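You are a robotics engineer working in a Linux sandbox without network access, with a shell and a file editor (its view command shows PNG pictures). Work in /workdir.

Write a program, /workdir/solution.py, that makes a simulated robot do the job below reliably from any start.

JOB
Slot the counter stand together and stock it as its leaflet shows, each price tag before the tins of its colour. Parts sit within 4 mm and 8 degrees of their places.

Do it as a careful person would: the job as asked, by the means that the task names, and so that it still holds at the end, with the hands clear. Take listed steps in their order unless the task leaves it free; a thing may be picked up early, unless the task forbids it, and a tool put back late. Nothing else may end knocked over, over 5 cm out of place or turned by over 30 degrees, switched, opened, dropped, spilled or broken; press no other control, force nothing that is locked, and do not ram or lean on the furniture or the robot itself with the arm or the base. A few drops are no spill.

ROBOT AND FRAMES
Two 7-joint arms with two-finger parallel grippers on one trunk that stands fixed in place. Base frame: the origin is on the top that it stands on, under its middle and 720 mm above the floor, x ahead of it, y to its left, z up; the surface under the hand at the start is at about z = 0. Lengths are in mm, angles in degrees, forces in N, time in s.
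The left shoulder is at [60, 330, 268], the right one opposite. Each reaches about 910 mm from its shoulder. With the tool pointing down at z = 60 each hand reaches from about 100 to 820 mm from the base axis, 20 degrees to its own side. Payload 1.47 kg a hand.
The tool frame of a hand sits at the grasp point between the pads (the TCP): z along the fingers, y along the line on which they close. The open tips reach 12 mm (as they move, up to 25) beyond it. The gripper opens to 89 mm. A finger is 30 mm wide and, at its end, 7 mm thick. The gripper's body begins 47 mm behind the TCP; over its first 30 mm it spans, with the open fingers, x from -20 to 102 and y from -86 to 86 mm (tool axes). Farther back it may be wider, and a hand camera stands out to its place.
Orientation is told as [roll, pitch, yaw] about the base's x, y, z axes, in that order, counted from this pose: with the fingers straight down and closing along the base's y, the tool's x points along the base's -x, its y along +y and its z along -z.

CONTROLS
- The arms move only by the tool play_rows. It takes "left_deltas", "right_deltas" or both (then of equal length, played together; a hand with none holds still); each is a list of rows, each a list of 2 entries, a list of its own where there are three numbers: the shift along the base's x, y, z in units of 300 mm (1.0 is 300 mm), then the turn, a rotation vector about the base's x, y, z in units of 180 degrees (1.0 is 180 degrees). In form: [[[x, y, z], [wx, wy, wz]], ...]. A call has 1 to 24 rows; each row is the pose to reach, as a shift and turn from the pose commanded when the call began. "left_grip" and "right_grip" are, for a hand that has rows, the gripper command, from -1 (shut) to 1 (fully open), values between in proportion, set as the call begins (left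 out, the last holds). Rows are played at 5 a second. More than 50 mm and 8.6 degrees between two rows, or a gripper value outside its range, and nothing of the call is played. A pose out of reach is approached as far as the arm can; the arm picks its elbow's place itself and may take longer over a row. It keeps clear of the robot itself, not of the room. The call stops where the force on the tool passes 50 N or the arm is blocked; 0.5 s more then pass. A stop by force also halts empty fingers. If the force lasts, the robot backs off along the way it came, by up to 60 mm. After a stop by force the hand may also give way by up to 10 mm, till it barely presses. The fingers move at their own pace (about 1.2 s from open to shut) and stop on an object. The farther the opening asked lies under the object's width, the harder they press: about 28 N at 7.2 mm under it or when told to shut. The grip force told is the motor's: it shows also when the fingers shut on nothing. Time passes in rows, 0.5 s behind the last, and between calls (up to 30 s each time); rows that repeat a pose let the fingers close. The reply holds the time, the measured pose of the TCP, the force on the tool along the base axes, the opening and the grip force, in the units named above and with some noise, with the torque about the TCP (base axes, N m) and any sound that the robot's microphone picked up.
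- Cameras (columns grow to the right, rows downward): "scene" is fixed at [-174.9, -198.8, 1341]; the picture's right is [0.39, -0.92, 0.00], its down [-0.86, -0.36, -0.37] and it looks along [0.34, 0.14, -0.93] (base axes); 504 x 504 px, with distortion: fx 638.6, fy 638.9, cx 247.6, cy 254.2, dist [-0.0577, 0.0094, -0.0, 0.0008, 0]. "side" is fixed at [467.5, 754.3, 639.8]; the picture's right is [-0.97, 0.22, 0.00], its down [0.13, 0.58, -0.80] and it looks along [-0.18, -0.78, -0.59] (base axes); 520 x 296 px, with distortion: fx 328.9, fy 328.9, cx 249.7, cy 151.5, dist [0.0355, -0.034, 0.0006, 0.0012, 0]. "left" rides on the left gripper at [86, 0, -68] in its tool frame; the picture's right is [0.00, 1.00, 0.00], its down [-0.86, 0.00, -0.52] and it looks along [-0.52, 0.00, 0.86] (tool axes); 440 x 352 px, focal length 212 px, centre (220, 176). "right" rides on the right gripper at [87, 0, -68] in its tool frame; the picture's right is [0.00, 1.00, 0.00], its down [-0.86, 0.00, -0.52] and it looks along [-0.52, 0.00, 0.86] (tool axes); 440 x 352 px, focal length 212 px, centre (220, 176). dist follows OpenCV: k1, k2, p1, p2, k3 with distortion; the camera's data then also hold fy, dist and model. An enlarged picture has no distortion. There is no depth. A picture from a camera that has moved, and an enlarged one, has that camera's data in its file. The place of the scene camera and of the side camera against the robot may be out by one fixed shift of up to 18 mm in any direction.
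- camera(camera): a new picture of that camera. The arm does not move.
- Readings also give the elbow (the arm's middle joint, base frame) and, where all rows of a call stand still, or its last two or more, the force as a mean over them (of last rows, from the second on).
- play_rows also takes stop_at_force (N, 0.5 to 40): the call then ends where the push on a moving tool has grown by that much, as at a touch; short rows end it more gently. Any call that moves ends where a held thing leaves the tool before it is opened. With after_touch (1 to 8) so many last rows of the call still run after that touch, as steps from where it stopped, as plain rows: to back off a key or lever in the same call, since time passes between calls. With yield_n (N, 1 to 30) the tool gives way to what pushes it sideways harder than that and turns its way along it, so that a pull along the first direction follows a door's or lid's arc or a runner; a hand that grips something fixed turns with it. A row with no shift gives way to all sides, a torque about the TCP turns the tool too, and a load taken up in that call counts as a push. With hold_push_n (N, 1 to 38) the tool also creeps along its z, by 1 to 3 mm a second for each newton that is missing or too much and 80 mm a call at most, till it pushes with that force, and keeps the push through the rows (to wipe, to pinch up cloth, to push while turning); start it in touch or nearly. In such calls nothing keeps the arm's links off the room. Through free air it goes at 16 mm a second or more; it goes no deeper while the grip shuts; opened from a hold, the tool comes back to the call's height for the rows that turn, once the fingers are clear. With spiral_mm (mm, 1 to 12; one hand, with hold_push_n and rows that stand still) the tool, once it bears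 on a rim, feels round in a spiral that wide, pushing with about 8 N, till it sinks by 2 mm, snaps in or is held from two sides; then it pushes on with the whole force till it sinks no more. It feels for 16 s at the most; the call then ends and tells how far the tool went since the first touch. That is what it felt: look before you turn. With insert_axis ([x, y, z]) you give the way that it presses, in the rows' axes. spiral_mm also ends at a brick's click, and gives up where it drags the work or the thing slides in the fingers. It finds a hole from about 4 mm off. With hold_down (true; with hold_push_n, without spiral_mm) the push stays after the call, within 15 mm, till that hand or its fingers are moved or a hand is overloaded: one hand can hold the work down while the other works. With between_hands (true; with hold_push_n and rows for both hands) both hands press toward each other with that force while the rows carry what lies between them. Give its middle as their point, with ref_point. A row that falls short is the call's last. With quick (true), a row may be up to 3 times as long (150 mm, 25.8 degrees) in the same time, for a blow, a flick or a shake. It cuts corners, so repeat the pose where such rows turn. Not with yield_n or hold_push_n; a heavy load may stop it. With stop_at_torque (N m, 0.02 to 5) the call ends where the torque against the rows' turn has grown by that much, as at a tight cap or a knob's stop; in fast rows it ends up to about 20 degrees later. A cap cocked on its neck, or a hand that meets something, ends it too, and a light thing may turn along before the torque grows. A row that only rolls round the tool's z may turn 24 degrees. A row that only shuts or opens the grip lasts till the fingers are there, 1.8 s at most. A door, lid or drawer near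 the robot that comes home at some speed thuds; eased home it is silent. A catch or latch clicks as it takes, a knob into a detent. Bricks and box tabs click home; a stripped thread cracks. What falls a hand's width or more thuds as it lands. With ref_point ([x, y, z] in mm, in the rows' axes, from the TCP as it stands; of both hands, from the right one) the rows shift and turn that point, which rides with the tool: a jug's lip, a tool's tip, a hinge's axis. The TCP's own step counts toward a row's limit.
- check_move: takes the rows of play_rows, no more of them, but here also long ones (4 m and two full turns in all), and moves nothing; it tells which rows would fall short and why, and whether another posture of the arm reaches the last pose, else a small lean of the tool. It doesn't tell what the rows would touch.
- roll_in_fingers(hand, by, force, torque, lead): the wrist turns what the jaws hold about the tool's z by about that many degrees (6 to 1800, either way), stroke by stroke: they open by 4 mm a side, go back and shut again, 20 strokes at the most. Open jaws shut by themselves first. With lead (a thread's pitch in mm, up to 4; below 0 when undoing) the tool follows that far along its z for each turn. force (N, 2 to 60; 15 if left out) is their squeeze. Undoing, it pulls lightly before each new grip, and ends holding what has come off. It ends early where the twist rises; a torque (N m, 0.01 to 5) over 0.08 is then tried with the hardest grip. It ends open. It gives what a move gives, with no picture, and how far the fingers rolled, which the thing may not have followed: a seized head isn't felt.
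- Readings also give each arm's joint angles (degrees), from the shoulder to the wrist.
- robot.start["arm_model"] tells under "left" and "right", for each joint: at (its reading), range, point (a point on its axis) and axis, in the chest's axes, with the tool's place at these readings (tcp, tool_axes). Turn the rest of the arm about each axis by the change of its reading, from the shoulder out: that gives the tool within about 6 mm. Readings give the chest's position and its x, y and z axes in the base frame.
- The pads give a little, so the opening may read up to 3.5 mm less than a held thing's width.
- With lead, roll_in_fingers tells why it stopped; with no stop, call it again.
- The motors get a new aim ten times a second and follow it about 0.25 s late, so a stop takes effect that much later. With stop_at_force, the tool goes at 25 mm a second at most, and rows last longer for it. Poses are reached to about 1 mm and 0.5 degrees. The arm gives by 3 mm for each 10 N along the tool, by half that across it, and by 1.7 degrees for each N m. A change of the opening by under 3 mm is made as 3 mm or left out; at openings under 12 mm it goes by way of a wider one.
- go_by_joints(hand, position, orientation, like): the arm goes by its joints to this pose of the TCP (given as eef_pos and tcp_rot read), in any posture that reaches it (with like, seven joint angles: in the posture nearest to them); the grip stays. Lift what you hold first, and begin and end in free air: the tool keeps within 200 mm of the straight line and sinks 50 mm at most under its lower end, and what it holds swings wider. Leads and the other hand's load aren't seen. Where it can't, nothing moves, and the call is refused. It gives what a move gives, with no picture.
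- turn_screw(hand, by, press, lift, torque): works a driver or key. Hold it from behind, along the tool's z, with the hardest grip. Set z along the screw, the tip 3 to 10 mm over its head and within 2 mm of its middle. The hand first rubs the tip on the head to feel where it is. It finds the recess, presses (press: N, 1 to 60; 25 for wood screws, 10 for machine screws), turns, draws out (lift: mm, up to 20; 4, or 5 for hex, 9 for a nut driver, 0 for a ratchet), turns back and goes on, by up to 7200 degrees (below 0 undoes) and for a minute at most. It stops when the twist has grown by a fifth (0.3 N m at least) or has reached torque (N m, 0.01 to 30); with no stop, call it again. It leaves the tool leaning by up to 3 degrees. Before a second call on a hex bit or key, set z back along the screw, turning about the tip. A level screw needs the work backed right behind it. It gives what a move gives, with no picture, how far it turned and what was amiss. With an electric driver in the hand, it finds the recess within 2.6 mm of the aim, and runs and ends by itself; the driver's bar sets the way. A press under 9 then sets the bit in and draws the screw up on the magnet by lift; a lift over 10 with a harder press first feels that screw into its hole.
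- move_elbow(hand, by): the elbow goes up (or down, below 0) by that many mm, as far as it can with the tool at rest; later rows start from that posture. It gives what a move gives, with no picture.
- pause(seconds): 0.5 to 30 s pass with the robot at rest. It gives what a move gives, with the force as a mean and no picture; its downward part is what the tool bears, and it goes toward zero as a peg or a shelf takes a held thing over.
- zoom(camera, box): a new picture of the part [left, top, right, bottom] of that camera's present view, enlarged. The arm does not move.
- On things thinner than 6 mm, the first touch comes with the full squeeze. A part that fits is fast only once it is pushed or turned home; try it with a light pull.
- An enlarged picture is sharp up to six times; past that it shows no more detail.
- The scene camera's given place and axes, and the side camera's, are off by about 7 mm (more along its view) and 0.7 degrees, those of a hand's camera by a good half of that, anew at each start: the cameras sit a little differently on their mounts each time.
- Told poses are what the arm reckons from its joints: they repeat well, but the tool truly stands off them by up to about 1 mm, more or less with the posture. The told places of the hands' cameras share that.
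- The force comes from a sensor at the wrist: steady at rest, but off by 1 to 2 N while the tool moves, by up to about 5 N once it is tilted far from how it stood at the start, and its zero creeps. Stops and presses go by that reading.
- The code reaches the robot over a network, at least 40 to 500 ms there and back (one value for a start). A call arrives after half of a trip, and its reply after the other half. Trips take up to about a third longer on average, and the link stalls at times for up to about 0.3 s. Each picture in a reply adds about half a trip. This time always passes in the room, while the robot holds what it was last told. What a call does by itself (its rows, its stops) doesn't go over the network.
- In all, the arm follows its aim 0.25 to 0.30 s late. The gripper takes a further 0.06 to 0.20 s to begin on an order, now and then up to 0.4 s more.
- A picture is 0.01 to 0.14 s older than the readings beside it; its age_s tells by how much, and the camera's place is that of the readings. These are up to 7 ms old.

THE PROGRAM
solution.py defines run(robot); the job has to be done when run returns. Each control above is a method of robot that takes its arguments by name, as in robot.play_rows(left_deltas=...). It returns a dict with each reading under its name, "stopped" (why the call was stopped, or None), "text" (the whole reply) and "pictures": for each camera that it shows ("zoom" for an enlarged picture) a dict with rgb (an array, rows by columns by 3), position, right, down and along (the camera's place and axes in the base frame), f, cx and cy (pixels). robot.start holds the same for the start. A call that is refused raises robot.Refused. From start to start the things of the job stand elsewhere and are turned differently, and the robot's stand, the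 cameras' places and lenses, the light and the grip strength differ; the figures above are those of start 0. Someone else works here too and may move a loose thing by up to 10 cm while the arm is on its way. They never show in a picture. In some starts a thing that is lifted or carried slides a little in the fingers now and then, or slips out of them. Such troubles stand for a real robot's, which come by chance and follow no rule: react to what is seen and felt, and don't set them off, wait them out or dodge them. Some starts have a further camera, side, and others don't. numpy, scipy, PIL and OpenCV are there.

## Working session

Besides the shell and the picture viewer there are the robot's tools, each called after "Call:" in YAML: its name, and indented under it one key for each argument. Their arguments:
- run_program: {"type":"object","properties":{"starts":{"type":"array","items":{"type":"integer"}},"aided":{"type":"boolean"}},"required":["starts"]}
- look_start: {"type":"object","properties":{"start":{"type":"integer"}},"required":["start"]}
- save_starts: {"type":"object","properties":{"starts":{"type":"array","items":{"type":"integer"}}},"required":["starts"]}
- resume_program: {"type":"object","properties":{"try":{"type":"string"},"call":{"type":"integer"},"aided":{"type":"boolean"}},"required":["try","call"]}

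Start 0 reads:
time_s: 0.0
left_eef_pos: [462.4, 24.9, 340.0]
left_tcp_rot: [0.0, -0.1, 0.1]
left_ft_force: [0.0, 0.0, 0.0]
left_ft_torque: [0.0, 0.0, 0.0]
left_finger_gap: 88.9
left_gripper_force: 0.1
left_joint angles: [24.0, 5.4, 14.0, 92.3, -1.4, 82.4, -141.7]
left_elbow: [125.8, 286.0, 555.0]
right_eef_pos: [354.4, -297.2, 355.9]
right_tcp_rot: [-0.1, 0.0, 0.0]
right_ft_force: [0.0, 0.0, 0.0]
right_ft_torque: [0.0, 0.0, 0.0]
right_finger_gap: 88.9
right_gripper_force: 0.0
right_joint angles: [56.5, -44.4, -31.3, 125.9, -21.5, 93.7, -148.4]
right_elbow: [-12.9, -488.9, 509.1]
chest position: [0.1, -0.0, 267.9]
chest axes: [[1.0, -0.0002, 0.0], [0.0002, 1.0, 0.0], [0.0, 0.0, 1.0]]
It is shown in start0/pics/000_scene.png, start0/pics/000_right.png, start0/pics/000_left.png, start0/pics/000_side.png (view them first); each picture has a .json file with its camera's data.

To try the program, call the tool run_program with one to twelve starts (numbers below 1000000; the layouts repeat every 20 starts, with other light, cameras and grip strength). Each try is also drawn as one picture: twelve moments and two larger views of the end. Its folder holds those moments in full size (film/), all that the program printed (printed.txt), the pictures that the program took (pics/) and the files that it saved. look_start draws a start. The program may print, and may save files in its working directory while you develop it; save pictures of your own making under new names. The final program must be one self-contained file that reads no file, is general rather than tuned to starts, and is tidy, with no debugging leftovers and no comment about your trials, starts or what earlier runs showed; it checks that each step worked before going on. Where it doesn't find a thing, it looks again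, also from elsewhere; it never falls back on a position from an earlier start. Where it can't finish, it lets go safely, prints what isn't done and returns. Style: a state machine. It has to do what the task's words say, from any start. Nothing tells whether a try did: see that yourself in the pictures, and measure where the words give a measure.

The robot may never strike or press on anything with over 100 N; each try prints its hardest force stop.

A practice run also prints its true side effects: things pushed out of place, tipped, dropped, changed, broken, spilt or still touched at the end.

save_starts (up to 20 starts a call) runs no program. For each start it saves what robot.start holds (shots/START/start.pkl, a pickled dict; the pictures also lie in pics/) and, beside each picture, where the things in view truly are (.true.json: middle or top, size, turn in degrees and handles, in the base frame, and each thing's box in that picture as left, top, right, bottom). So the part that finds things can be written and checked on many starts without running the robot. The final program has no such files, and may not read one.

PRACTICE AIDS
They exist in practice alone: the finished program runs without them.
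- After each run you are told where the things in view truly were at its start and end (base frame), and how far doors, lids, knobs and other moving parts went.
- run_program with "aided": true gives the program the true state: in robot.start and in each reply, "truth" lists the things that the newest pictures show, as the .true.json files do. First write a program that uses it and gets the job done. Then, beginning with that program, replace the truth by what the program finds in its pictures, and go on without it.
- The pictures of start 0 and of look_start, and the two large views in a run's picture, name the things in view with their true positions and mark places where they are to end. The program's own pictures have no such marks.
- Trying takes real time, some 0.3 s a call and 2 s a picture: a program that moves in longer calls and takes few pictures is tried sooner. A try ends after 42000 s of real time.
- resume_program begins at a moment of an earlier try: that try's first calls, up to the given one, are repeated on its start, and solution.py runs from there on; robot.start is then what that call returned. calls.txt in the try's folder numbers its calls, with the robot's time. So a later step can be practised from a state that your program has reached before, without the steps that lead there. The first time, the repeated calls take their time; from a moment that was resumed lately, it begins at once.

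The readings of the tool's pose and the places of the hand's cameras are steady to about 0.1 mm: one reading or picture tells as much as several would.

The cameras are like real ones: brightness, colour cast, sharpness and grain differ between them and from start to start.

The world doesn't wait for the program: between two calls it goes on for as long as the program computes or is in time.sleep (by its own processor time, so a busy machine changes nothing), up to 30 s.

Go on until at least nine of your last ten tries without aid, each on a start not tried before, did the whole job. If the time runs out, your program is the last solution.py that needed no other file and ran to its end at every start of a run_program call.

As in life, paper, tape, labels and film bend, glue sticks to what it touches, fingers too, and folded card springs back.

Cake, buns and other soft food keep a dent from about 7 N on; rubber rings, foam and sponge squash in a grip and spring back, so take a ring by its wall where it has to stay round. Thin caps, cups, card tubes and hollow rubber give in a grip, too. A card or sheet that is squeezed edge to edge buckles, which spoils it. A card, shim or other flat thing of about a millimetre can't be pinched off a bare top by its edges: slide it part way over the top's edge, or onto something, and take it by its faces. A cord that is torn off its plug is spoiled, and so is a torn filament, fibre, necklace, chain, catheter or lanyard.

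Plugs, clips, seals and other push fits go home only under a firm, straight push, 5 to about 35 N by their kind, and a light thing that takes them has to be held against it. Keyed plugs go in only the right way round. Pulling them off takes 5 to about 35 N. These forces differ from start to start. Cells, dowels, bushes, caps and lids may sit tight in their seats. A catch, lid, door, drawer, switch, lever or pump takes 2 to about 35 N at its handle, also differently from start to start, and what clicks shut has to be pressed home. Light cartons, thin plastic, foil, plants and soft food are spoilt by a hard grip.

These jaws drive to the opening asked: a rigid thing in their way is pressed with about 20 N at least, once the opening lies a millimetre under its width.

```bash
cd /workdir; ls -laR . | head -50; cat start0/pics/*.json; nproc; free -g; python3 -c "import cv2, scipy, numpy; print(cv2.__version__, scipy.__version__, numpy.__version__)"
```

```text
.:
total 16
drwxr-xr-x  4 agent agent 4096 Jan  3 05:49 .
drwxr-xr-x 22 root  root  4096 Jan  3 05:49 ..
drwxr-xr-x  2 agent agent 4096 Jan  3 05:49 pics
drwxr-xr-x  3 agent agent 4096 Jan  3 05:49 start0

./pics:
total 8
drwxr-xr-x 2 agent agent 4096 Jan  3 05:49 .
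drwxr-xr-x 4 agent agent 4096 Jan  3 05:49 ..

./start0:
total 12
drwxr-xr-x 3 agent agent 4096 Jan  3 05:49 .
drwxr-xr-x 4 agent agent 4096 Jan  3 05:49 ..
drwxr-xr-x 2 agent agent 4096 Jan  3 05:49 pics

./start0/pics:
total 1172
drwxr-xr-x 2 agent agent   4096 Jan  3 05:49 .
drwxr-xr-x 3 agent agent   4096 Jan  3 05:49 ..
-rw-r--r-- 1 agent agent    192 Jan  1  1970 000_left.json
-rw-r--r-- 1 agent agent 245500 Jan  1  1970 000_left.png
-rw-r--r-- 1 agent agent    194 Jan  1  1970 000_right.json
-rw-r--r-- 1 agent agent 258656 Jan  1  1970 000_right.png
-rw-r--r-- 1 agent agent    271 Jan  1  1970 000_scene.json
-rw-r--r-- 1 agent agent 382630 Jan  1  1970 000_scene.png
-rw-r--r-- 1 agent agent    271 Jan  1  1970 000_side.json
-rw-r--r-- 1 agent agent 281506 Jan  1  1970 000_side.png
{"position": [376.7, 25.1, 408.1], "right": [-0.0006, 1.0, 0.0018], "down": [0.8557, -0.0004, 0.5175], "along": [0.5175, 0.0019, -0.8556], "f": 212.4, "cx": 220.0, "cy": 176.0, "age_s": 0.041}{"position": [269.3, -297.6, 423.4], "right": [0.0018, 1.0, 0.0001], "down": [0.8559, -0.0016, 0.5173], "along": [0.5173, -0.0008, -0.8559], "f": 212.4, "cx": 220.0, "cy": 176.0, "age_s": 0.047}{"position": [-174.9, -198.8, 1341.0], "right": [0.3878, -0.9217, 0.0], "down": [-0.8568, -0.3604, -0.3689], "along": [0.34, 0.143, -0.9295], "f": 638.6, "cx": 247.6, "cy": 254.2, "fy": 638.9, "dist": [-0.0577, 0.0094, -0.0, 0.0008, 0], "model": "radial", "age_s": 0.026}{"position": [467.5, 754.3, 639.8], "right": [-0.9746, 0.2238, 0.0], "down": [0.1331, 0.5799, -0.8037], "along": [-0.1799, -0.7834, -0.595], "f": 328.9, "cx": 249.7, "cy": 151.5, "fy": 328.9, "dist": [0.0355, -0.034, 0.0006, 0.0012, 0], "model": "radial", "age_s": 0.028}2
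               total        used        free      shared  buff/cache   available
Mem:               3           0           3           0           0           3
Swap:              0           0           0
4.12.0 1.16.1 2.3.5
```

View /workdir/start0/pics/000_scene.png

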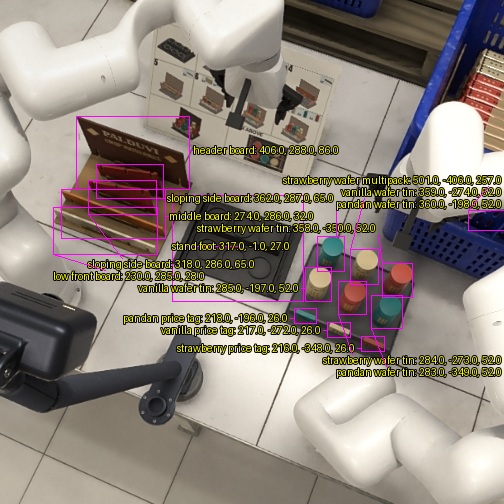

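View /workdir/start0/pics/000_right.png

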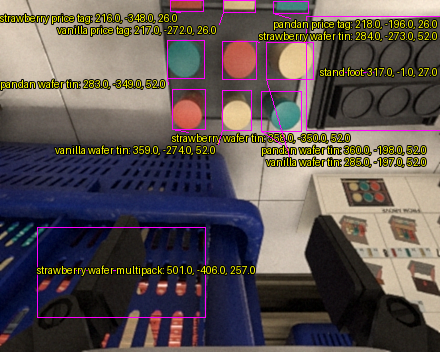

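View /workdir/start0/pics/000_left.png

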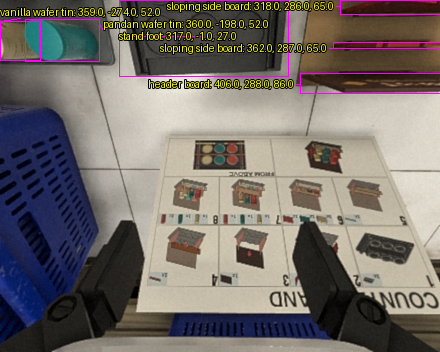

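View /workdir/start0/pics/000_side.png

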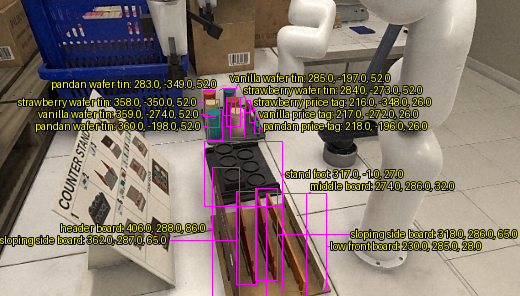

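Call:
save_starts:
  starts: [0,1,2,3,4,5,6,7,8,9,10,11,12,13,14,15,16,17,18,19]

```text
shots/0: start.pkl, pics/000_scene.true.json, pics/000_right.true.json, pics/000_left.true.json, pics/000_side.true.json
shots/1: start.pkl, pics/000_scene.true.json, pics/000_right.true.json, pics/000_left.true.json, pics/000_side.true.json
shots/2: start.pkl, pics/000_scene.true.json, pics/000_right.true.json, pics/000_left.true.json, pics/000_side.true.json
shots/3: start.pkl, pics/000_scene.true.json, pics/000_right.true.json, pics/000_left.true.json, pics/000_side.true.json
shots/4: start.pkl, pics/000_scene.true.json, pics/000_right.true.json, pics/000_left.true.json, pics/000_side.true.json
shots/5: start.pkl, pics/000_scene.true.json, pics/000_right.true.json, pics/000_left.true.json, pics/000_side.true.json
shots/6: start.pkl, pics/000_scene.true.json, pics/000_right.true.json, pics/000_left.true.json, pics/000_side.true.json
shots/7: start.pkl, pics/000_scene.true.json, pics/000_right.true.json, pics/000_left.true.json, pics/000_side.true.json
shots/8: start.pkl, pics/000_scene.true.json, pics/000_right.true.json, pics/000_left.true.json, pics/000_side.true.json
shots/9: start.pkl, pics/000_scene.true.json, pics/000_right.true.json, pics/000_left.true.json, pics/000_side.true.json
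shots/10: start.pkl, pics/000_scene.true.json, pics/000_right.true.json, pics/000_left.true.json, pics/000_side.true.json
shots/11: start.pkl, pics/000_scene.true.json, pics/000_right.true.json, pics/000_left.true.json, pics/000_side.true.json
shots/12: start.pkl, pics/000_scene.true.json, pics/000_right.true.json, pics/000_left.true.json, pics/000_side.true.json
shots/13: start.pkl, pics/000_scene.true.json, pics/000_right.true.json, pics/000_left.true.json, pics/000_side.true.json
shots/14: start.pkl, pics/000_scene.true.json, pics/000_right.true.json, pics/000_left.true.json, pics/000_side.true.json
shots/15: start.pkl, pics/000_scene.true.json, pics/000_right.true.json, pics/000_left.true.json, pics/000_side.true.json
shots/16: start.pkl, pics/000_scene.true.json, pics/000_right.true.json, pics/000_left.true.json, pics/000_side.true.json
shots/17: start.pkl, pics/000_scene.true.json, pics/000_right.true.json, pics/000_left.true.json, pics/000_side.true.json
shots/18: start.pkl, pics/000_scene.true.json, pics/000_right.true.json, pics/000_left.true.json, pics/000_side.true.json
shots/19: start.pkl, pics/000_scene.true.json, pics/000_right.true.json, pics/000_left.true.json, pics/000_side.true.json
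```

```bash
cd /workdir; ls shots/0 shots/0/pics; cat shots/0/pics/000_scene.true.json; python3 -c "
import pickle
s=pickle.load(open('shots/0/start.pkl','rb'))
for k,v in s.items():
    if k=='pictures':
        for c,p in v.items(): print(c,{a:(b if a!='rgb' else b.shape) for a,b in p.items()})
    else: print(k,v)
"
```

```text
shots/0:
pics
start.pkl

shots/0/pics:
000_left.json
000_left.png
000_left.true.json
000_right.json
000_right.png
000_right.true.json
000_scene.json
000_scene.png
000_scene.true.json
000_side.json
000_side.png
000_side.true.json
{"time_s": 0.0, "things": [{"name": "stand foot", "centre": [317.0, -1.0, 27.0], "size": [250.0, 176.0, 53.0], "yaw": -88.0, "tilt": 0, "foot_top_z": [0.0, 53.0], "box": [172, 195, 303, 301]}, {"name": "sloping side board", "centre": [318.0, 286.0, 65.0], "size": [160.0, 5.0, 114.0], "yaw": -89.0, "tilt": 0, "foot_top_z": [8.0, 122.0], "box": [88, 180, 156, 214]}, {"name": "sloping side board", "centre": [362.0, 287.0, 65.0], "size": [160.0, 5.0, 114.0], "yaw": -89.0, "tilt": 0, "foot_top_z": [8.0, 122.0], "box": [96, 164, 163, 198]}, {"name": "low front board", "centre": [230.0, 285.0, 28.0], "size": [250.0, 5.0, 40.0], "yaw": -89.0, "tilt": 0, "foot_top_z": [8.0, 48.0], "box": [53, 207, 157, 254]}, {"name": "middle board", "centre": [274.0, 286.0, 32.0], "size": [250.0, 5.0, 47.0], "yaw": -89.0, "tilt": 0, "foot_top_z": [8.0, 55.0], "box": [61, 189, 165, 238]}, {"name": "header board", "centre": [406.0, 288.0, 86.0], "size": [250.0, 5.0, 155.0], "yaw": -89.0, "tilt": 0, "foot_top_z": [8.0, 163.0], "box": [76, 116, 189, 189]}, {"name": "strawberry price tag", "centre": [216.0, -348.0, 26.0], "size": [44.0, 10.0, 27.0], "yaw": -91.0, "tilt": 0, "foot_top_z": [12.0, 39.0], "box": [361, 336, 384, 351]}, {"name": "strawberry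 wafer tin", "centre": [284.0, -273.0, 52.0], "size": [45.0, 45.0, 95.0], "yaw": -91.0, "tilt": 0, "foot_top_z": [4.0, 99.0], "box": [338, 281, 366, 314]}, {"name": "strawberry wafer tin", "centre": [358.0, -350.0, 52.0], "size": [45.0, 45.0, 95.0], "yaw": -91.0, "tilt": 0, "foot_top_z": [4.0, 99.0], "box": [382, 263, 412, 297]}, {"name": "pandan price tag", "centre": [218.0, -196.0, 26.0], "size": [44.0, 10.0, 27.0], "yaw": -91.0, "tilt": 0, "foot_top_z": [12.0, 39.0], "box": [294, 308, 316, 323]}, {"name": "pandan wafer tin", "centre": [283.0, -349.0, 52.0], "size": [45.0, 45.0, 95.0], "yaw": -91.0, "tilt": 0, "foot_top_z": [4.0, 99.0], "box": [371, 295, 402, 328]}, {"name": "pandan wafer tin", "centre": [360.0, -198.0, 52.0], "size": [45.0, 45.0, 95.0], "yaw": -91.0, "tilt": 0, "foot_top_z": [4.0, 99.0], "box": [317, 236, 344, 271]}, {"name": "vanilla price tag", "centre": [217.0, -272.0, 26.0], "size": [44.0, 10.0, 27.0], "yaw": -91.0, "tilt": 0, "foot_top_z": [12.0, 39.0], "box": [327, 322, 350, 337]}, {"name": "vanilla wafer tin", "centre": [285.0, -197.0, 52.0], "size": [45.0, 45.0, 95.0], "yaw": -91.0, "tilt": 0, "foot_top_z": [4.0, 99.0], "box": [305, 267, 331, 301]}, {"name": "vanilla wafer tin", "centre": [359.0, -274.0, 52.0], "size": [45.0, 45.0, 95.0], "yaw": -91.0, "tilt": 0, "foot_top_z": [4.0, 99.0], "box": [350, 249, 378, 284]}, {"name": "strawberry wafer multipack", "centre": [501.0, -406.0, 257.0], "size": [187.0, 65.0, 88.0], "yaw": 87.0, "tilt": 0, "foot_top_z": [213.0, 301.0], "box": [468, 210, 508, 230]}]}stopped None
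text time_s: 0.0
left_eef_pos: [462.4, 24.9, 340.0]
left_tcp_rot: [0.0, -0.1, 0.1]
left_ft_force: [0.0, 0.0, 0.0]
left_ft_torque: [0.0, 0.0, 0.0]
left_finger_gap: 88.9
left_gripper_force: 0.1
left_joint angles: [24.0, 5.4, 14.0, 92.3, -1.4, 82.4, -141.7]
left_elbow: [125.8, 286.0, 555.0]
right_eef_pos: [354.4, -297.2, 355.9]
right_tcp_rot: [-0.1, 0.0, 0.0]
right_ft_force: [0.0, 0.0, 0.0]
right_ft_torque: [0.0, 0.0, 0.0]
right_finger_gap: 88.9
right_gripper_force: 0.0
right_joint angles: [56.5, -44.4, -31.3, 125.9, -21.5, 93.7, -148.4]
right_elbow: [-12.9, -488.9, 509.1]
chest position: [0.1, -0.0, 267.9]
chest axes: [[1.0, -0.0002, 0.0], [0.0002, 1.0, 0.0], [0.0, 0.0, 1.0]]
time_s 0.0
left_eef_pos [462.4, 24.9, 340.0]
left_tcp_rot [0.0, -0.1, 0.1]
left_ft_force [0.0, 0.0, 0.0]
left_ft_torque [0.0, 0.0, 0.0]
left_finger_gap 88.9
left_gripper_force 0.1
left_joint angles [24.0, 5.4, 14.0, 92.3, -1.4, 82.4, -141.7]
left_elbow [125.8, 286.0, 555.0]
right_eef_pos [354.4, -297.2, 355.9]
right_tcp_rot [-0.1, 0.0, 0.0]
right_ft_force [0.0, 0.0, 0.0]
right_ft_torque [0.0, 0.0, 0.0]
right_finger_gap 88.9
right_gripper_force 0.0
right_joint angles [56.5, -44.4, -31.3, 125.9, -21.5, 93.7, -148.4]
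right_elbow [-12.9, -488.9, 509.1]
chest position [0.1, -0.0, 267.9]
chest axes [[1.0, -0.0002, 0.0], [0.0002, 1.0, 0.0], [0.0, 0.0, 1.0]]
scene {'position': array([-174.9, -198.8, 1341. ]), 'right': array([ 0.3878, -0.9217,  0.    ]), 'down': array([-0.8568, -0.3604, -0.3689]), 'along': array([ 0.34  ,  0.143 , -0.9295]), 'f': 638.6, 'cx': 247.6, 'cy': 254.2, 'fy': 638.9, 'dist': array([-0.0577,  0.0094, -0.    ,  0.0008,  0.    ]), 'model': 'radial', 'age_s': 0.026, 'rgb': (504, 504, 3)}
right {'position': array([ 269.3, -297.6,  423.4]), 'right': array([1.8e-03, 1.0e+00, 1.0e-04]), 'down': array([ 0.8559, -0.0016,  0.5173]), 'along': array([ 5.173e-01, -8.000e-04, -8.559e-01]), 'f': 212.4, 'cx': 220.0, 'cy': 176.0, 'age_s': 0.047, 'rgb': (352, 440, 3)}
left {'position': array([376.7,  25.1, 408.1]), 'right': array([-6.0e-04,  1.0e+00,  1.8e-03]), 'down': array([ 8.557e-01, -4.000e-04,  5.175e-01]), 'along': array([ 0.5175,  0.0019, -0.8556]), 'f': 212.4, 'cx': 220.0, 'cy': 176.0, 'age_s': 0.041, 'rgb': (352, 440, 3)}
side {'position': array([467.5, 754.3, 639.8]), 'right': array([-0.9746,  0.2238,  0.    ]), 'down': array([ 0.1331,  0.5799, -0.8037]), 'along': array([-0.1799, -0.7834, -0.595 ]), 'f': 328.9, 'cx': 249.7, 'cy': 151.5, 'fy': 328.9, 'dist': array([ 0.0355, -0.034 ,  0.0006,  0.0012,  0.    ]), 'model': 'radial', 'age_s': 0.028, 'rgb': (296, 520, 3)}
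arm_model {'left': {'at': [24.02, 5.42, 14.04, 92.27, -1.38, 82.45, -141.71], 'range': [[-175.0, 175.0], [-116.0, 118.0], [-175.0, 175.0], [-3.0, 181.0], [-175.0, 175.0], [-95.0, 178.0], [-175.0, 175.0]], 'point': [[60.0, 330.0, 0.0], [60.0, 330.0, 0.0], [85.3, 318.7, 291.7], [126.4, 286.4, 286.9], [402.4, 71.7, 318.8], [402.4, 71.7, 318.8], [462.3, 24.8, 221.9]], 'axis': [[0.0, 0.0, -1.0], [0.4071, 0.9134, 0.0], [-0.0863, 0.0385, -0.9955], [0.6155, 0.7878, -0.0229], [-0.7793, 0.6127, 0.131], [0.6182, 0.786, 0.001], [-0.0009, -0.0005, 1.0]], 'slides': [False, False, False, False, False, False, False], 'tcp': [462.4, 24.9, 72.1], 'tool_axes': [[-1.0, -0.0018, -0.0009], [-0.0018, 1.0, 0.0005], [0.0009, 0.0005, -1.0]]}, 'right': {'at': [56.55, -44.4, -31.35, 125.94, -21.46, 93.69, -148.4], 'range': [[-175.0, 175.0], [-116.0, 118.0], [-175.0, 175.0], [-3.0, 181.0], [-175.0, 175.0], [-95.0, 178.0], [-175.0, 175.0]], 'point': [[60.0, -330.0, 0.0], [60.0, -330.0, 0.0], [-53.0, -501.0, 209.4], [-12.6, -489.4, 240.7], [289.5, -336.9, 334.8], [289.5, -336.9, 334.8], [354.3, -297.2, 237.8]], 'axis': [[0.0, 0.0, 1.0], [-0.8344, 0.5512, 0.0], [-0.3857, -0.5838, 0.7145], [-0.5077, 0.7809, 0.364], [0.8501, 0.5226, 0.0645], [-0.5237, 0.8519, -0.0012], [0.0006, -0.001, -1.0]], 'slides': [False, False, False, False, False, False, False], 'tcp': [354.4, -297.3, 88.0], 'tool_axes': [[-1.0, 0.0004, -0.0006], [0.0004, 1.0, -0.001], [0.0006, -0.001, -1.0]]}}
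```

```bash
cd /workdir; mkdir -p my; python3 -c "
import pickle,numpy as np,cv2
for g in range(0,20,6):
  ims=[]
  for i in range(g,g+6):
    s=pickle.load(open(f'shots/{i%20}/start.pkl','rb'))
    im=s['pictures']['scene']['rgb'].copy(); print(i,im.shape,s['pictures']['scene']['position'],s['pictures']['scene']['f'],list(s['pictures']),s['left_eef_pos'],s['right_eef_pos'],s['chest position'])
    im=cv2.resize(im,(600,600))
    cv2.putText(im,str(i),(5,30),0,1,(255,0,0),2)
    ims.append(im)
  cv2.imwrite(f'my/scenes{g}.png',np.vstack([np.hstack(ims[:3]),np.hstack(ims[3:])])[:,:,::-1])
"
```

```text
0 (504, 504, 3) [-174.9 -198.8 1341. ] 638.6 ['scene', 'right', 'left', 'side'] [462.4, 24.9, 340.0] [354.4, -297.2, 355.9] [0.1, -0.0, 267.9]
1 (504, 504, 3) [-105.9 -131.1 1022.8] 478.7 ['scene', 'right', 'left', 'side'] [462.9, 6.4, 280.7] [340.0, -313.5, 345.0] [-0.0, -0.1, 268.0]
2 (504, 504, 3) [ -59.2  288.1 1064.1] 413.8 ['scene', 'right', 'left', 'side'] [395.7, 240.3, 357.0] [304.5, -99.3, 334.7] [0.0, -0.1, 268.1]
3 (504, 504, 3) [ 285.    -1.2 1070.1] 379.7 ['scene', 'right', 'left', 'side'] [491.9, 26.0, 299.0] [357.4, -439.7, 287.6] [0.1, -0.2, 268.0]
4 (504, 504, 3) [  62.4 -204.9 1028.8] 570.6 ['scene', 'right', 'left', 'side'] [389.5, 35.9, 278.5] [345.4, -307.7, 357.1] [-0.2, 0.0, 268.1]
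5 (504, 504, 3) [ 132.3  -45.5 1061.9] 389.5 ['scene', 'right', 'left', 'side'] [390.4, -30.0, 287.5] [349.4, -504.4, 303.9] [0.0, 0.1, 268.0]
6 (504, 504, 3) [ 190.9 -130.8 1085.4] 488.5 ['scene', 'right', 'left', 'side'] [462.8, 5.9, 318.4] [342.7, -311.0, 356.9] [-0.0, 0.1, 268.1]
7 (504, 504, 3) [ 541.8   33.3 1018.9] 464.6 ['scene', 'right', 'left', 'side'] [390.3, -32.0, 319.7] [365.2, -492.9, 278.9] [-0.1, 0.1, 267.9]
8 (504, 504, 3) [ -50.5  -24.3 1070.7] 414.3 ['scene', 'right', 'left', 'side'] [462.8, -10.2, 310.8] [152.5, -608.7, 310.6] [0.1, 0.1, 267.8]
9 (504, 504, 3) [  23.6  -12.7 1092.7] 491.2 ['scene', 'right', 'left', 'side'] [533.5, 69.0, 274.7] [352.3, -371.1, 330.7] [-0.1, -0.0, 268.0]
10 (504, 504, 3) [ 194.1  -74.7 1059.2] 562.4 ['scene', 'right', 'left', 'side'] [462.5, 19.0, 335.6] [351.2, -302.5, 357.2] [-0.0, 0.0, 268.0]
11 (504, 504, 3) [ -99.1 -153.1 1020.2] 476.9 ['scene', 'right', 'left', 'side'] [390.1, 34.2, 302.8] [294.3, -258.4, 262.3] [-0.1, 0.1, 267.9]
12 (504, 504, 3) [  33.5  -76.6 1035.8] 432.1 ['scene', 'right', 'left', 'side'] [529.2, 35.1, 272.4] [335.9, -318.2, 357.1] [-0.1, 0.0, 267.9]
13 (504, 504, 3) [-107.8   94.5 1000.6] 442.7 ['scene', 'right', 'left', 'side'] [343.8, 187.7, 340.3] [377.0, -108.9, 283.9] [0.1, -0.1, 268.0]
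14 (504, 504, 3) [-114.4 -135.1 1408.6] 638.6 ['scene', 'right', 'left', 'side'] [378.4, 100.5, 321.1] [352.9, -299.1, 347.8] [0.0, 0.0, 267.9]
15 (504, 504, 3) [  94.5 -168.7 1093.7] 513.4 ['scene', 'right', 'left', 'side'] [462.7, 15.4, 341.9] [349.1, -304.0, 344.8] [0.1, 0.1, 268.0]
16 (504, 504, 3) [-118.2   31.7 1031.3] 461.7 ['scene', 'right', 'left', 'side'] [376.2, 107.6, 301.6] [332.1, -208.8, 357.1] [0.2, -0.1, 267.9]
17 (504, 504, 3) [  -6.5 -103.2 1021.2] 462.5 ['scene', 'right', 'left', 'side'] [456.8, 76.5, 274.8] [378.7, -265.4, 317.2] [0.2, -0.1, 267.9]
18 (504, 504, 3) [ -18.7  -55.2 1024.4] 440.9 ['scene', 'right', 'left', 'side'] [462.7, -8.6, 352.4] [358.9, -291.8, 354.3] [0.1, 0.0, 268.2]
19 (504, 504, 3) [ 146.4  -93.  1110.9] 465.5 ['scene', 'right', 'left', 'side'] [462.6, 16.9, 328.6] [342.6, -310.8, 356.2] [0.0, -0.0, 268.1]
20 (504, 504, 3) [-174.9 -198.8 1341. ] 638.6 ['scene', 'right', 'left', 'side'] [462.4, 24.9, 340.0] [354.4, -297.2, 355.9] [0.1, -0.0, 267.9]
21 (504, 504, 3) [-105.9 -131.1 1022.8] 478.7 ['scene', 'right', 'left', 'side'] [462.9, 6.4, 280.7] [340.0, -313.5, 345.0] [-0.0, -0.1, 268.0]
22 (504, 504, 3) [ -59.2  288.1 1064.1] 413.8 ['scene', 'right', 'left', 'side'] [395.7, 240.3, 357.0] [304.5, -99.3, 334.7] [0.0, -0.1, 268.1]
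23 (504, 504, 3) [ 285.    -1.2 1070.1] 379.7 ['scene', 'right', 'left', 'side'] [491.9, 26.0, 299.0] [357.4, -439.7, 287.6] [0.1, -0.2, 268.0]
```

View /workdir/my/scenes0.png

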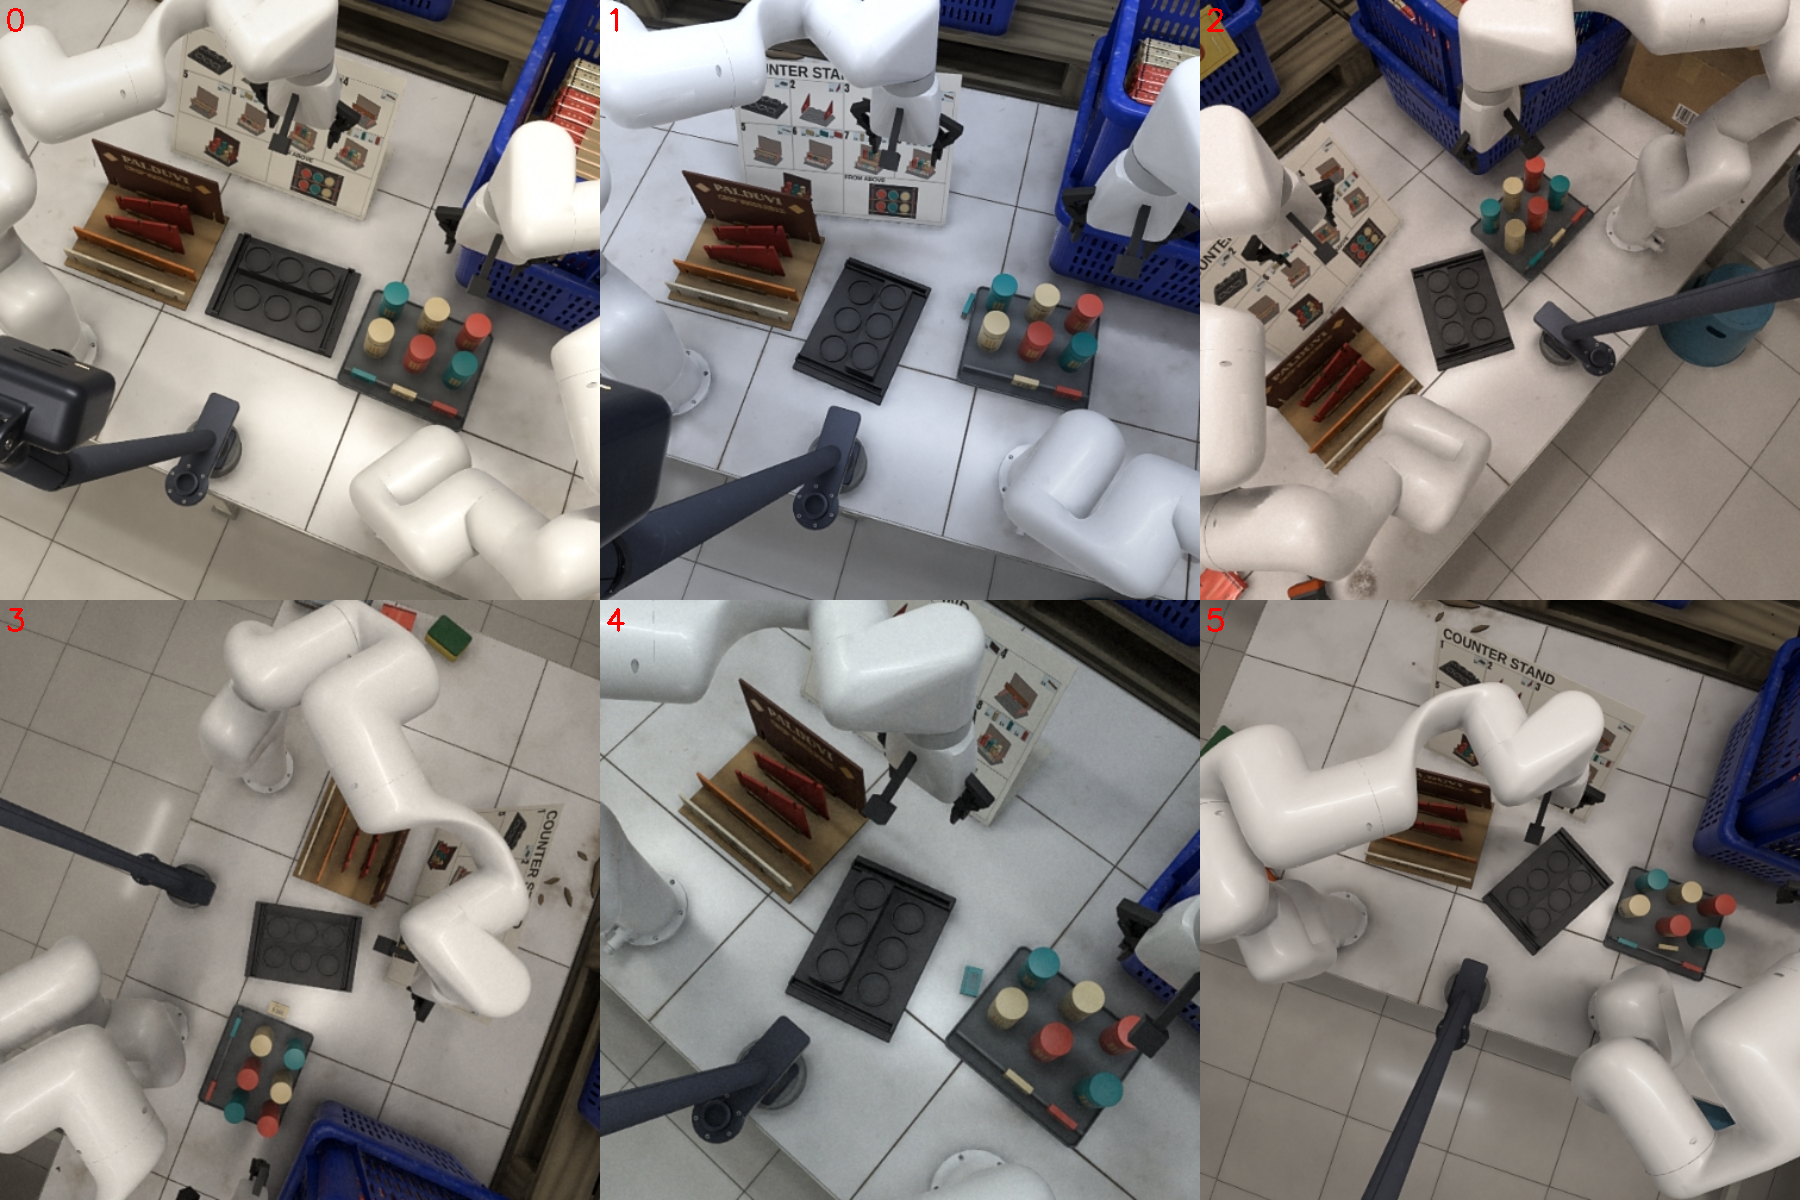

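View /workdir/my/scenes6.png

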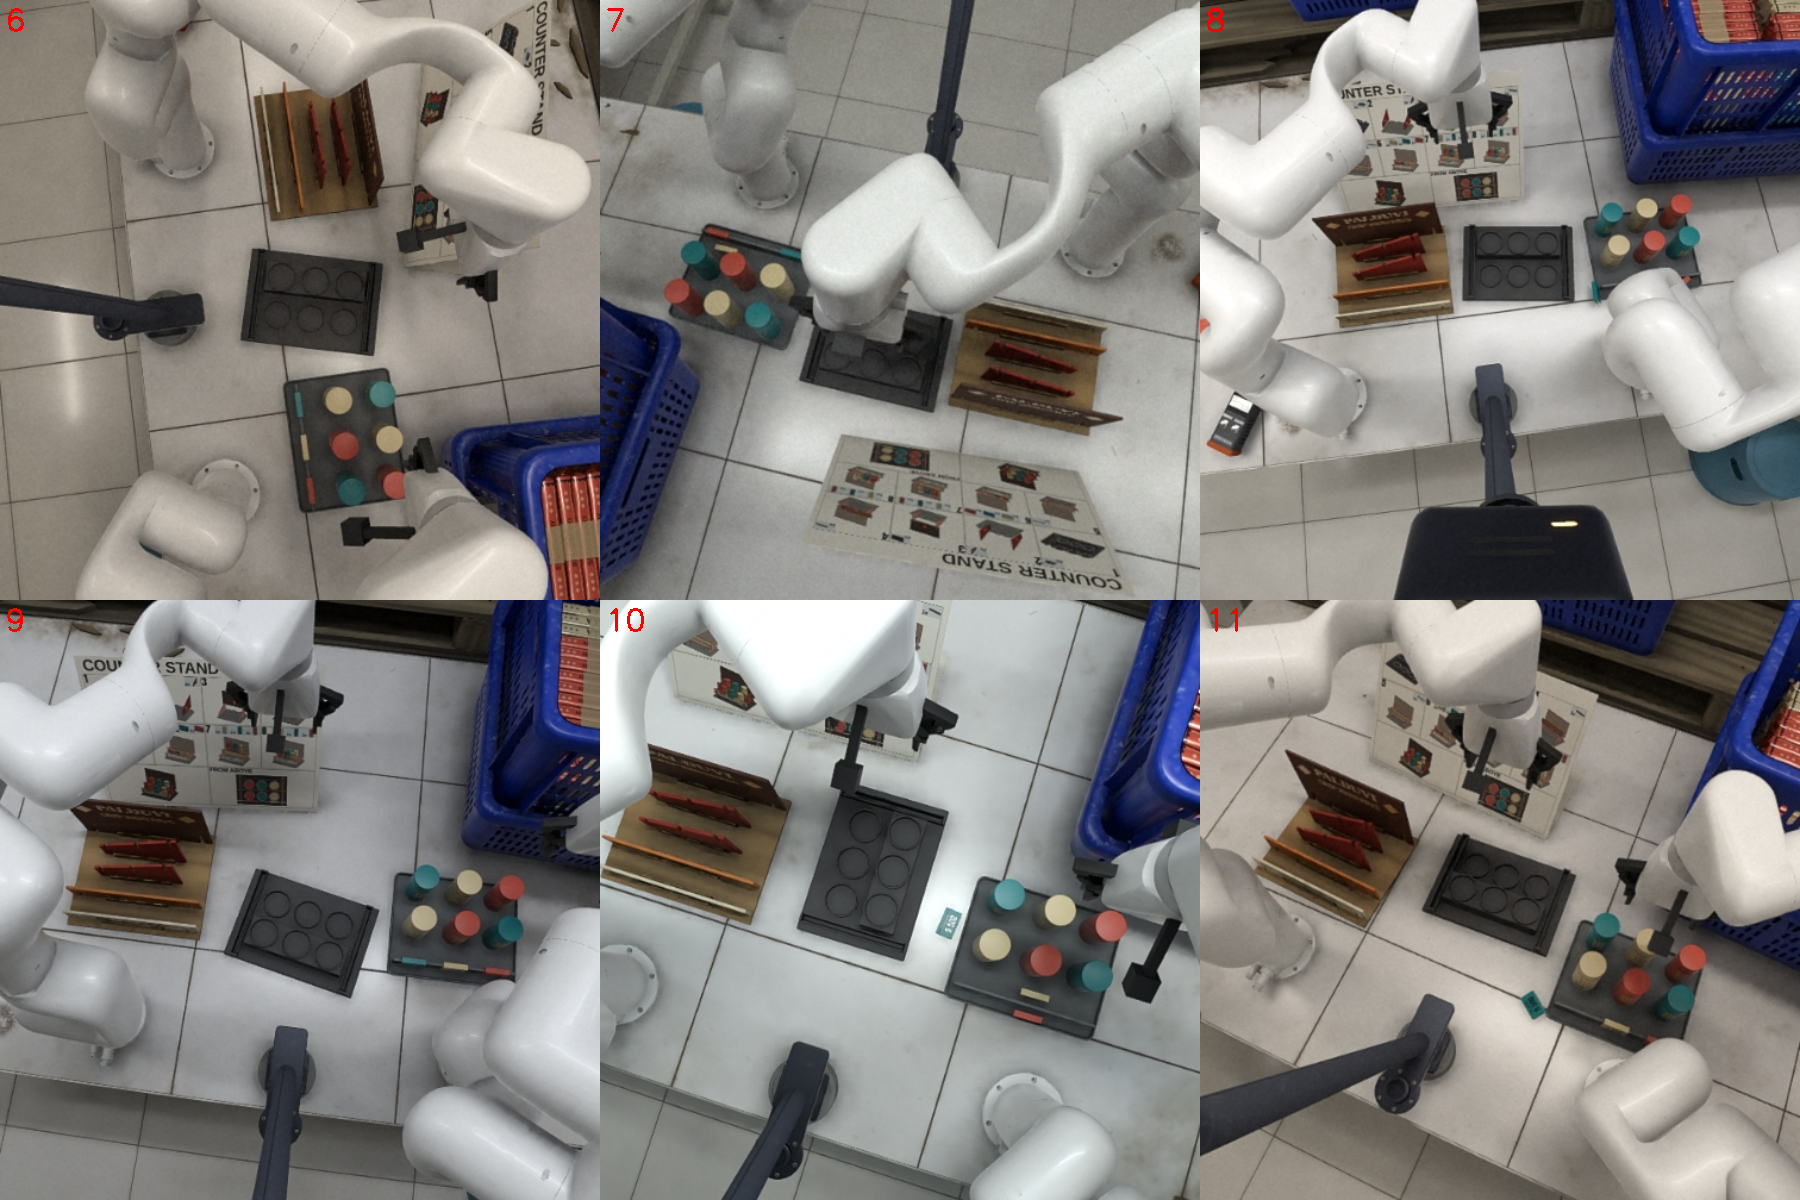

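```bash
cd /workdir; python3 -c "
import json,glob
for i in range(20):
    T={}
    th=[]
    for f in glob.glob(f'shots/{i}/pics/*.true.json'):
        for t in json.load(open(f))['things']:
            k=(t['name'],tuple(t['centre']))
            if k not in T: T[k]=t
    print('---',i)
    o=[]
    for k,t in sorted(T.items()):
        n=t['name']
        if 'wafer tin' in n: continue
        if 'tag' in n: o.append(f\"{n[:3]}tag {[int(v) for v in t['centre'][:2]]} {t['yaw']:.0f}\"); continue
        o.append(f\"{n.replace(' board','')} {[int(v) for v in t['centre']]} {[int(v) for v in t['size']]} {t['yaw']:.0f}\".replace(', ',','))
    print('; '.join(o)); print('   tins',set(tuple(t['size']) for t in T.values() if 'wafer tin' in t['name']),sum('wafer tin' in t['name'] for t in T.values()))
"
```

```text
--- 0
header [406,288,86] [250,5,155] -89; low front [230,285,28] [250,5,40] -89; middle [274,286,32] [250,5,47] -89; pantag [218, -196] -91; sloping side [318,286,65] [160,5,114] -89; sloping side [362,287,65] [160,5,114] -89; stand foot [317,-1,27] [250,176,53] -88; strtag [216, -348] -91; strawberry wafer multipack [501,-406,257] [187,65,88] 87; vantag [217, -272] -91
   tins {(45.0, 45.0, 95.0)} 6
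--- 1
header [403,290,86] [250,5,155] -90; low front [227,290,28] [250,5,40] -90; middle [271,290,32] [250,5,47] -90; pantag [344, -151] -10; sloping side [315,290,65] [160,5,114] -90; sloping side [359,290,65] [160,5,114] -90; stand foot [252,29,27] [250,176,53] 172; strtag [220, -356] -90; strawberry wafer multipack [501,-406,257] [187,65,88] 87; vantag [220, -280] -90
   tins {(45.0, 45.0, 95.0)} 6
--- 2
header [354,400,86] [250,5,155] -91; low front [178,403,28] [250,5,40] -91; middle [222,402,32] [250,5,47] -91; pantag [170, -104] -90; sloping side [266,401,65] [160,5,114] -91; sloping side [310,400,65] [160,5,114] -91; stand foot [221,92,27] [250,176,53] -30; strtag [170, -256] -90; strawberry wafer multipack [459,-305,257] [187,65,88] 84; vantag [170, -180] -90
   tins {(45.0, 45.0, 95.0)} 6
--- 3
header [403,240,86] [250,5,155] -90; low front [227,240,28] [250,5,40] -90; middle [271,240,32] [250,5,47] -90; pantag [220, -254] -90; sloping side [315,240,65] [160,5,114] -90; sloping side [359,240,65] [160,5,114] -90; stand foot [295,-32,27] [250,176,53] 13; strtag [220, -406] -90; strawberry wafer multipack [501,-456,257] [187,65,88] 87; vantag [295, -188] -178
   tins {(45.0, 45.0, 95.0)} 6
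--- 4
header [403,290,86] [250,5,155] -90; low front [227,290,28] [250,5,40] -90; middle [271,290,32] [250,5,47] -90; pantag [297, -137] -154; sloping side [315,290,65] [160,5,114] -90; sloping side [359,290,65] [160,5,114] -90; stand foot [244,16,27] [250,176,53] 15; strtag [220, -356] -90; strawberry wafer multipack [501,-406,257] [187,65,88] 87; vantag [220, -280] -90
   tins {(45.0, 45.0, 95.0)} 6
--- 5
header [403,207,86] [250,5,155] -86; low front [228,196,28] [250,5,40] -86; middle [272,199,32] [250,5,47] -86; pantag [213, -300] -92; sloping side [315,201,65] [160,5,114] -86; sloping side [359,204,65] [160,5,114] -86; stand foot [271,-100,27] [250,176,53] 150; strtag [207, -452] -92; strawberry wafer multipack [501,-506,257] [187,65,88] 87; vantag [233, -392] 100
   tins {(45.0, 45.0, 95.0)} 6
--- 6
header [403,290,86] [250,5,155] -90; low front [227,290,28] [250,5,40] -90; middle [271,290,32] [250,5,47] -90; pantag [214, -187] -90; sloping side [315,290,65] [160,5,114] -90; sloping side [359,290,65] [160,5,114] -90; stand foot [267,-4,27] [250,176,53] -15; strtag [214, -339] -90; strawberry wafer multipack [501,-406,257] [187,65,88] 87; vantag [214, -263] -90
   tins {(45.0, 45.0, 95.0)} 6
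--- 7
header [403,240,86] [250,5,155] -90; low front [227,240,28] [250,5,40] -90; middle [271,240,32] [250,5,47] -90; pantag [212, -230] -94; sloping side [315,240,65] [160,5,114] -90; sloping side [359,240,65] [160,5,114] -90; stand foot [350,-34,27] [250,176,53] -91; strtag [202, -382] -94; strawberry wafer multipack [501,-456,257] [187,65,88] 87; vantag [227, -358] 88
   tins {(45.0, 45.0, 95.0)} 6
--- 8
counter stand leaflet [565,73,133] [420,193,265] -92; header [403,190,86] [250,5,155] -90; low front [227,190,28] [250,5,40] -90; middle [271,190,32] [250,5,47] -90; pantag [211, -256] -6; sloping side [315,190,65] [160,5,114] -90; sloping side [359,190,65] [160,5,114] -90; stand foot [306,-96,27] [250,176,53] -98; strtag [203, -442] 114; vantag [220, -380] -90
   tins {(45.0, 45.0, 95.0)} 6
--- 9
header [407,323,86] [250,5,155] -89; low front [231,322,28] [250,5,40] -89; middle [275,322,32] [250,5,47] -89; pantag [220, -204] -90; sloping side [319,323,65] [160,5,114] -89; sloping side [363,323,65] [160,5,114] -89; stand foot [255,4,27] [250,176,53] 78; strtag [220, -356] -90; strawberry wafer multipack [501,-406,257] [187,65,88] 87; vantag [220, -280] -90
   tins {(45.0, 45.0, 95.0)} 6
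--- 10
header [403,290,86] [250,5,155] -90; low front [227,290,28] [250,5,40] -90; middle [271,290,32] [250,5,47] -90; pantag [306, -137] 174; sloping side [315,290,65] [160,5,114] -90; sloping side [359,290,65] [160,5,114] -90; stand foot [352,2,27] [250,176,53] -180; strtag [204, -291] 91; strawberry wafer multipack [501,-406,257] [187,65,88] 87; vantag [238, -292] 91
   tins {(45.0, 45.0, 95.0)} 6
--- 11
header [354,324,86] [250,5,155] -93; low front [179,334,28] [250,5,40] -93; middle [223,331,32] [250,5,47] -93; pantag [146, -138] -128; sloping side [266,329,65] [160,5,114] -93; sloping side [310,326,65] [160,5,114] -93; stand foot [322,2,27] [250,176,53] 92; strtag [165, -358] -89; strawberry wafer multipack [454,-404,257] [187,65,88] 86; vantag [163, -282] -89
   tins {(45.0, 45.0, 95.0)} 6
--- 12
header [404,273,86] [250,5,155] -95; low front [228,289,28] [250,5,40] -95; middle [272,285,32] [250,5,47] -95; pantag [210, -185] -93; sloping side [316,281,65] [160,5,114] -95; sloping side [360,277,65] [160,5,114] -95; stand foot [334,-34,27] [250,176,53] -1; strtag [202, -337] -93; strawberry wafer multipack [501,-406,257] [187,65,88] 87; vantag [206, -261] -93
   tins {(45.0, 45.0, 95.0)} 6
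--- 13
header [405,395,86] [250,5,155] -90; low front [229,396,28] [250,5,40] -90; middle [273,396,32] [250,5,47] -90; pantag [208, -106] -88; sloping side [317,396,65] [160,5,114] -90; sloping side [361,396,65] [160,5,114] -90; stand foot [266,106,27] [250,176,53] -147; strtag [213, -258] -88; strawberry wafer multipack [501,-306,257] [187,65,88] 87; vantag [210, -182] -88
   tins {(45.0, 45.0, 95.0)} 6
--- 14
header [404,307,86] [250,5,155] -95; low front [229,322,28] [250,5,40] -95; middle [272,318,32] [250,5,47] -95; pantag [220, -204] -90; sloping side [316,315,65] [160,5,114] -95; sloping side [360,311,65] [160,5,114] -95; stand foot [326,8,27] [250,176,53] -84; strtag [205, -329] -90; strawberry wafer multipack [501,-406,257] [187,65,88] 87; vantag [302, -192] -89
   tins {(45.0, 45.0, 95.0)} 6
--- 15
header [403,290,86] [250,5,155] -90; low front [227,290,28] [250,5,40] -90; middle [271,290,32] [250,5,47] -90; pantag [220, -204] -90; sloping side [315,290,65] [160,5,114] -90; sloping side [359,290,65] [160,5,114] -90; stand foot [281,3,27] [250,176,53] 174; strtag [220, -356] -90; strawberry wafer multipack [501,-406,257] [187,65,88] 87; vantag [220, -280] -90
   tins {(45.0, 45.0, 95.0)} 6
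--- 16
header [403,340,86] [250,5,155] -90; low front [227,340,28] [250,5,40] -90; middle [271,340,32] [250,5,47] -90; pantag [220, -154] -90; sloping side [315,340,65] [160,5,114] -90; sloping side [359,340,65] [160,5,114] -90; stand foot [357,47,27] [250,176,53] 104; strtag [206, -305] -88; strawberry wafer multipack [501,-356,257] [187,65,88] 87; vantag [220, -230] -90
   tins {(45.0, 45.0, 95.0)} 6
--- 17
header [403,290,86] [250,5,155] -90; low front [227,290,28] [250,5,40] -90; middle [271,290,32] [250,5,47] -90; pantag [209, -204] -90; sloping side [315,290,65] [160,5,114] -90; sloping side [359,290,65] [160,5,114] -90; stand foot [328,10,27] [250,176,53] -94; strtag [208, -356] -90; strawberry wafer multipack [501,-406,257] [187,65,88] 87; vantag [269, -145] -5
   tins {(45.0, 45.0, 95.0)} 6
--- 18
header [405,288,86] [250,5,155] -96; low front [230,306,28] [250,5,40] -96; middle [274,301,32] [250,5,47] -96; pantag [211, -176] 83; sloping side [318,297,65] [160,5,114] -96; sloping side [362,292,65] [160,5,114] -96; stand foot [286,-30,27] [250,176,53] -1; strtag [220, -356] -90; strawberry wafer multipack [501,-406,257] [187,65,88] 87; vantag [220, -280] -90
   tins {(45.0, 45.0, 95.0)} 6
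--- 19
header [403,290,86] [250,5,155] -90; low front [227,290,28] [250,5,40] -90; middle [271,290,32] [250,5,47] -90; pantag [208, -198] -93; sloping side [315,290,65] [160,5,114] -90; sloping side [359,290,65] [160,5,114] -90; stand foot [318,7,27] [250,176,53] -92; strtag [201, -349] -93; strawberry wafer multipack [501,-406,257] [187,65,88] 87; vantag [205, -274] -93
   tins {(45.0, 45.0, 95.0)} 6
```

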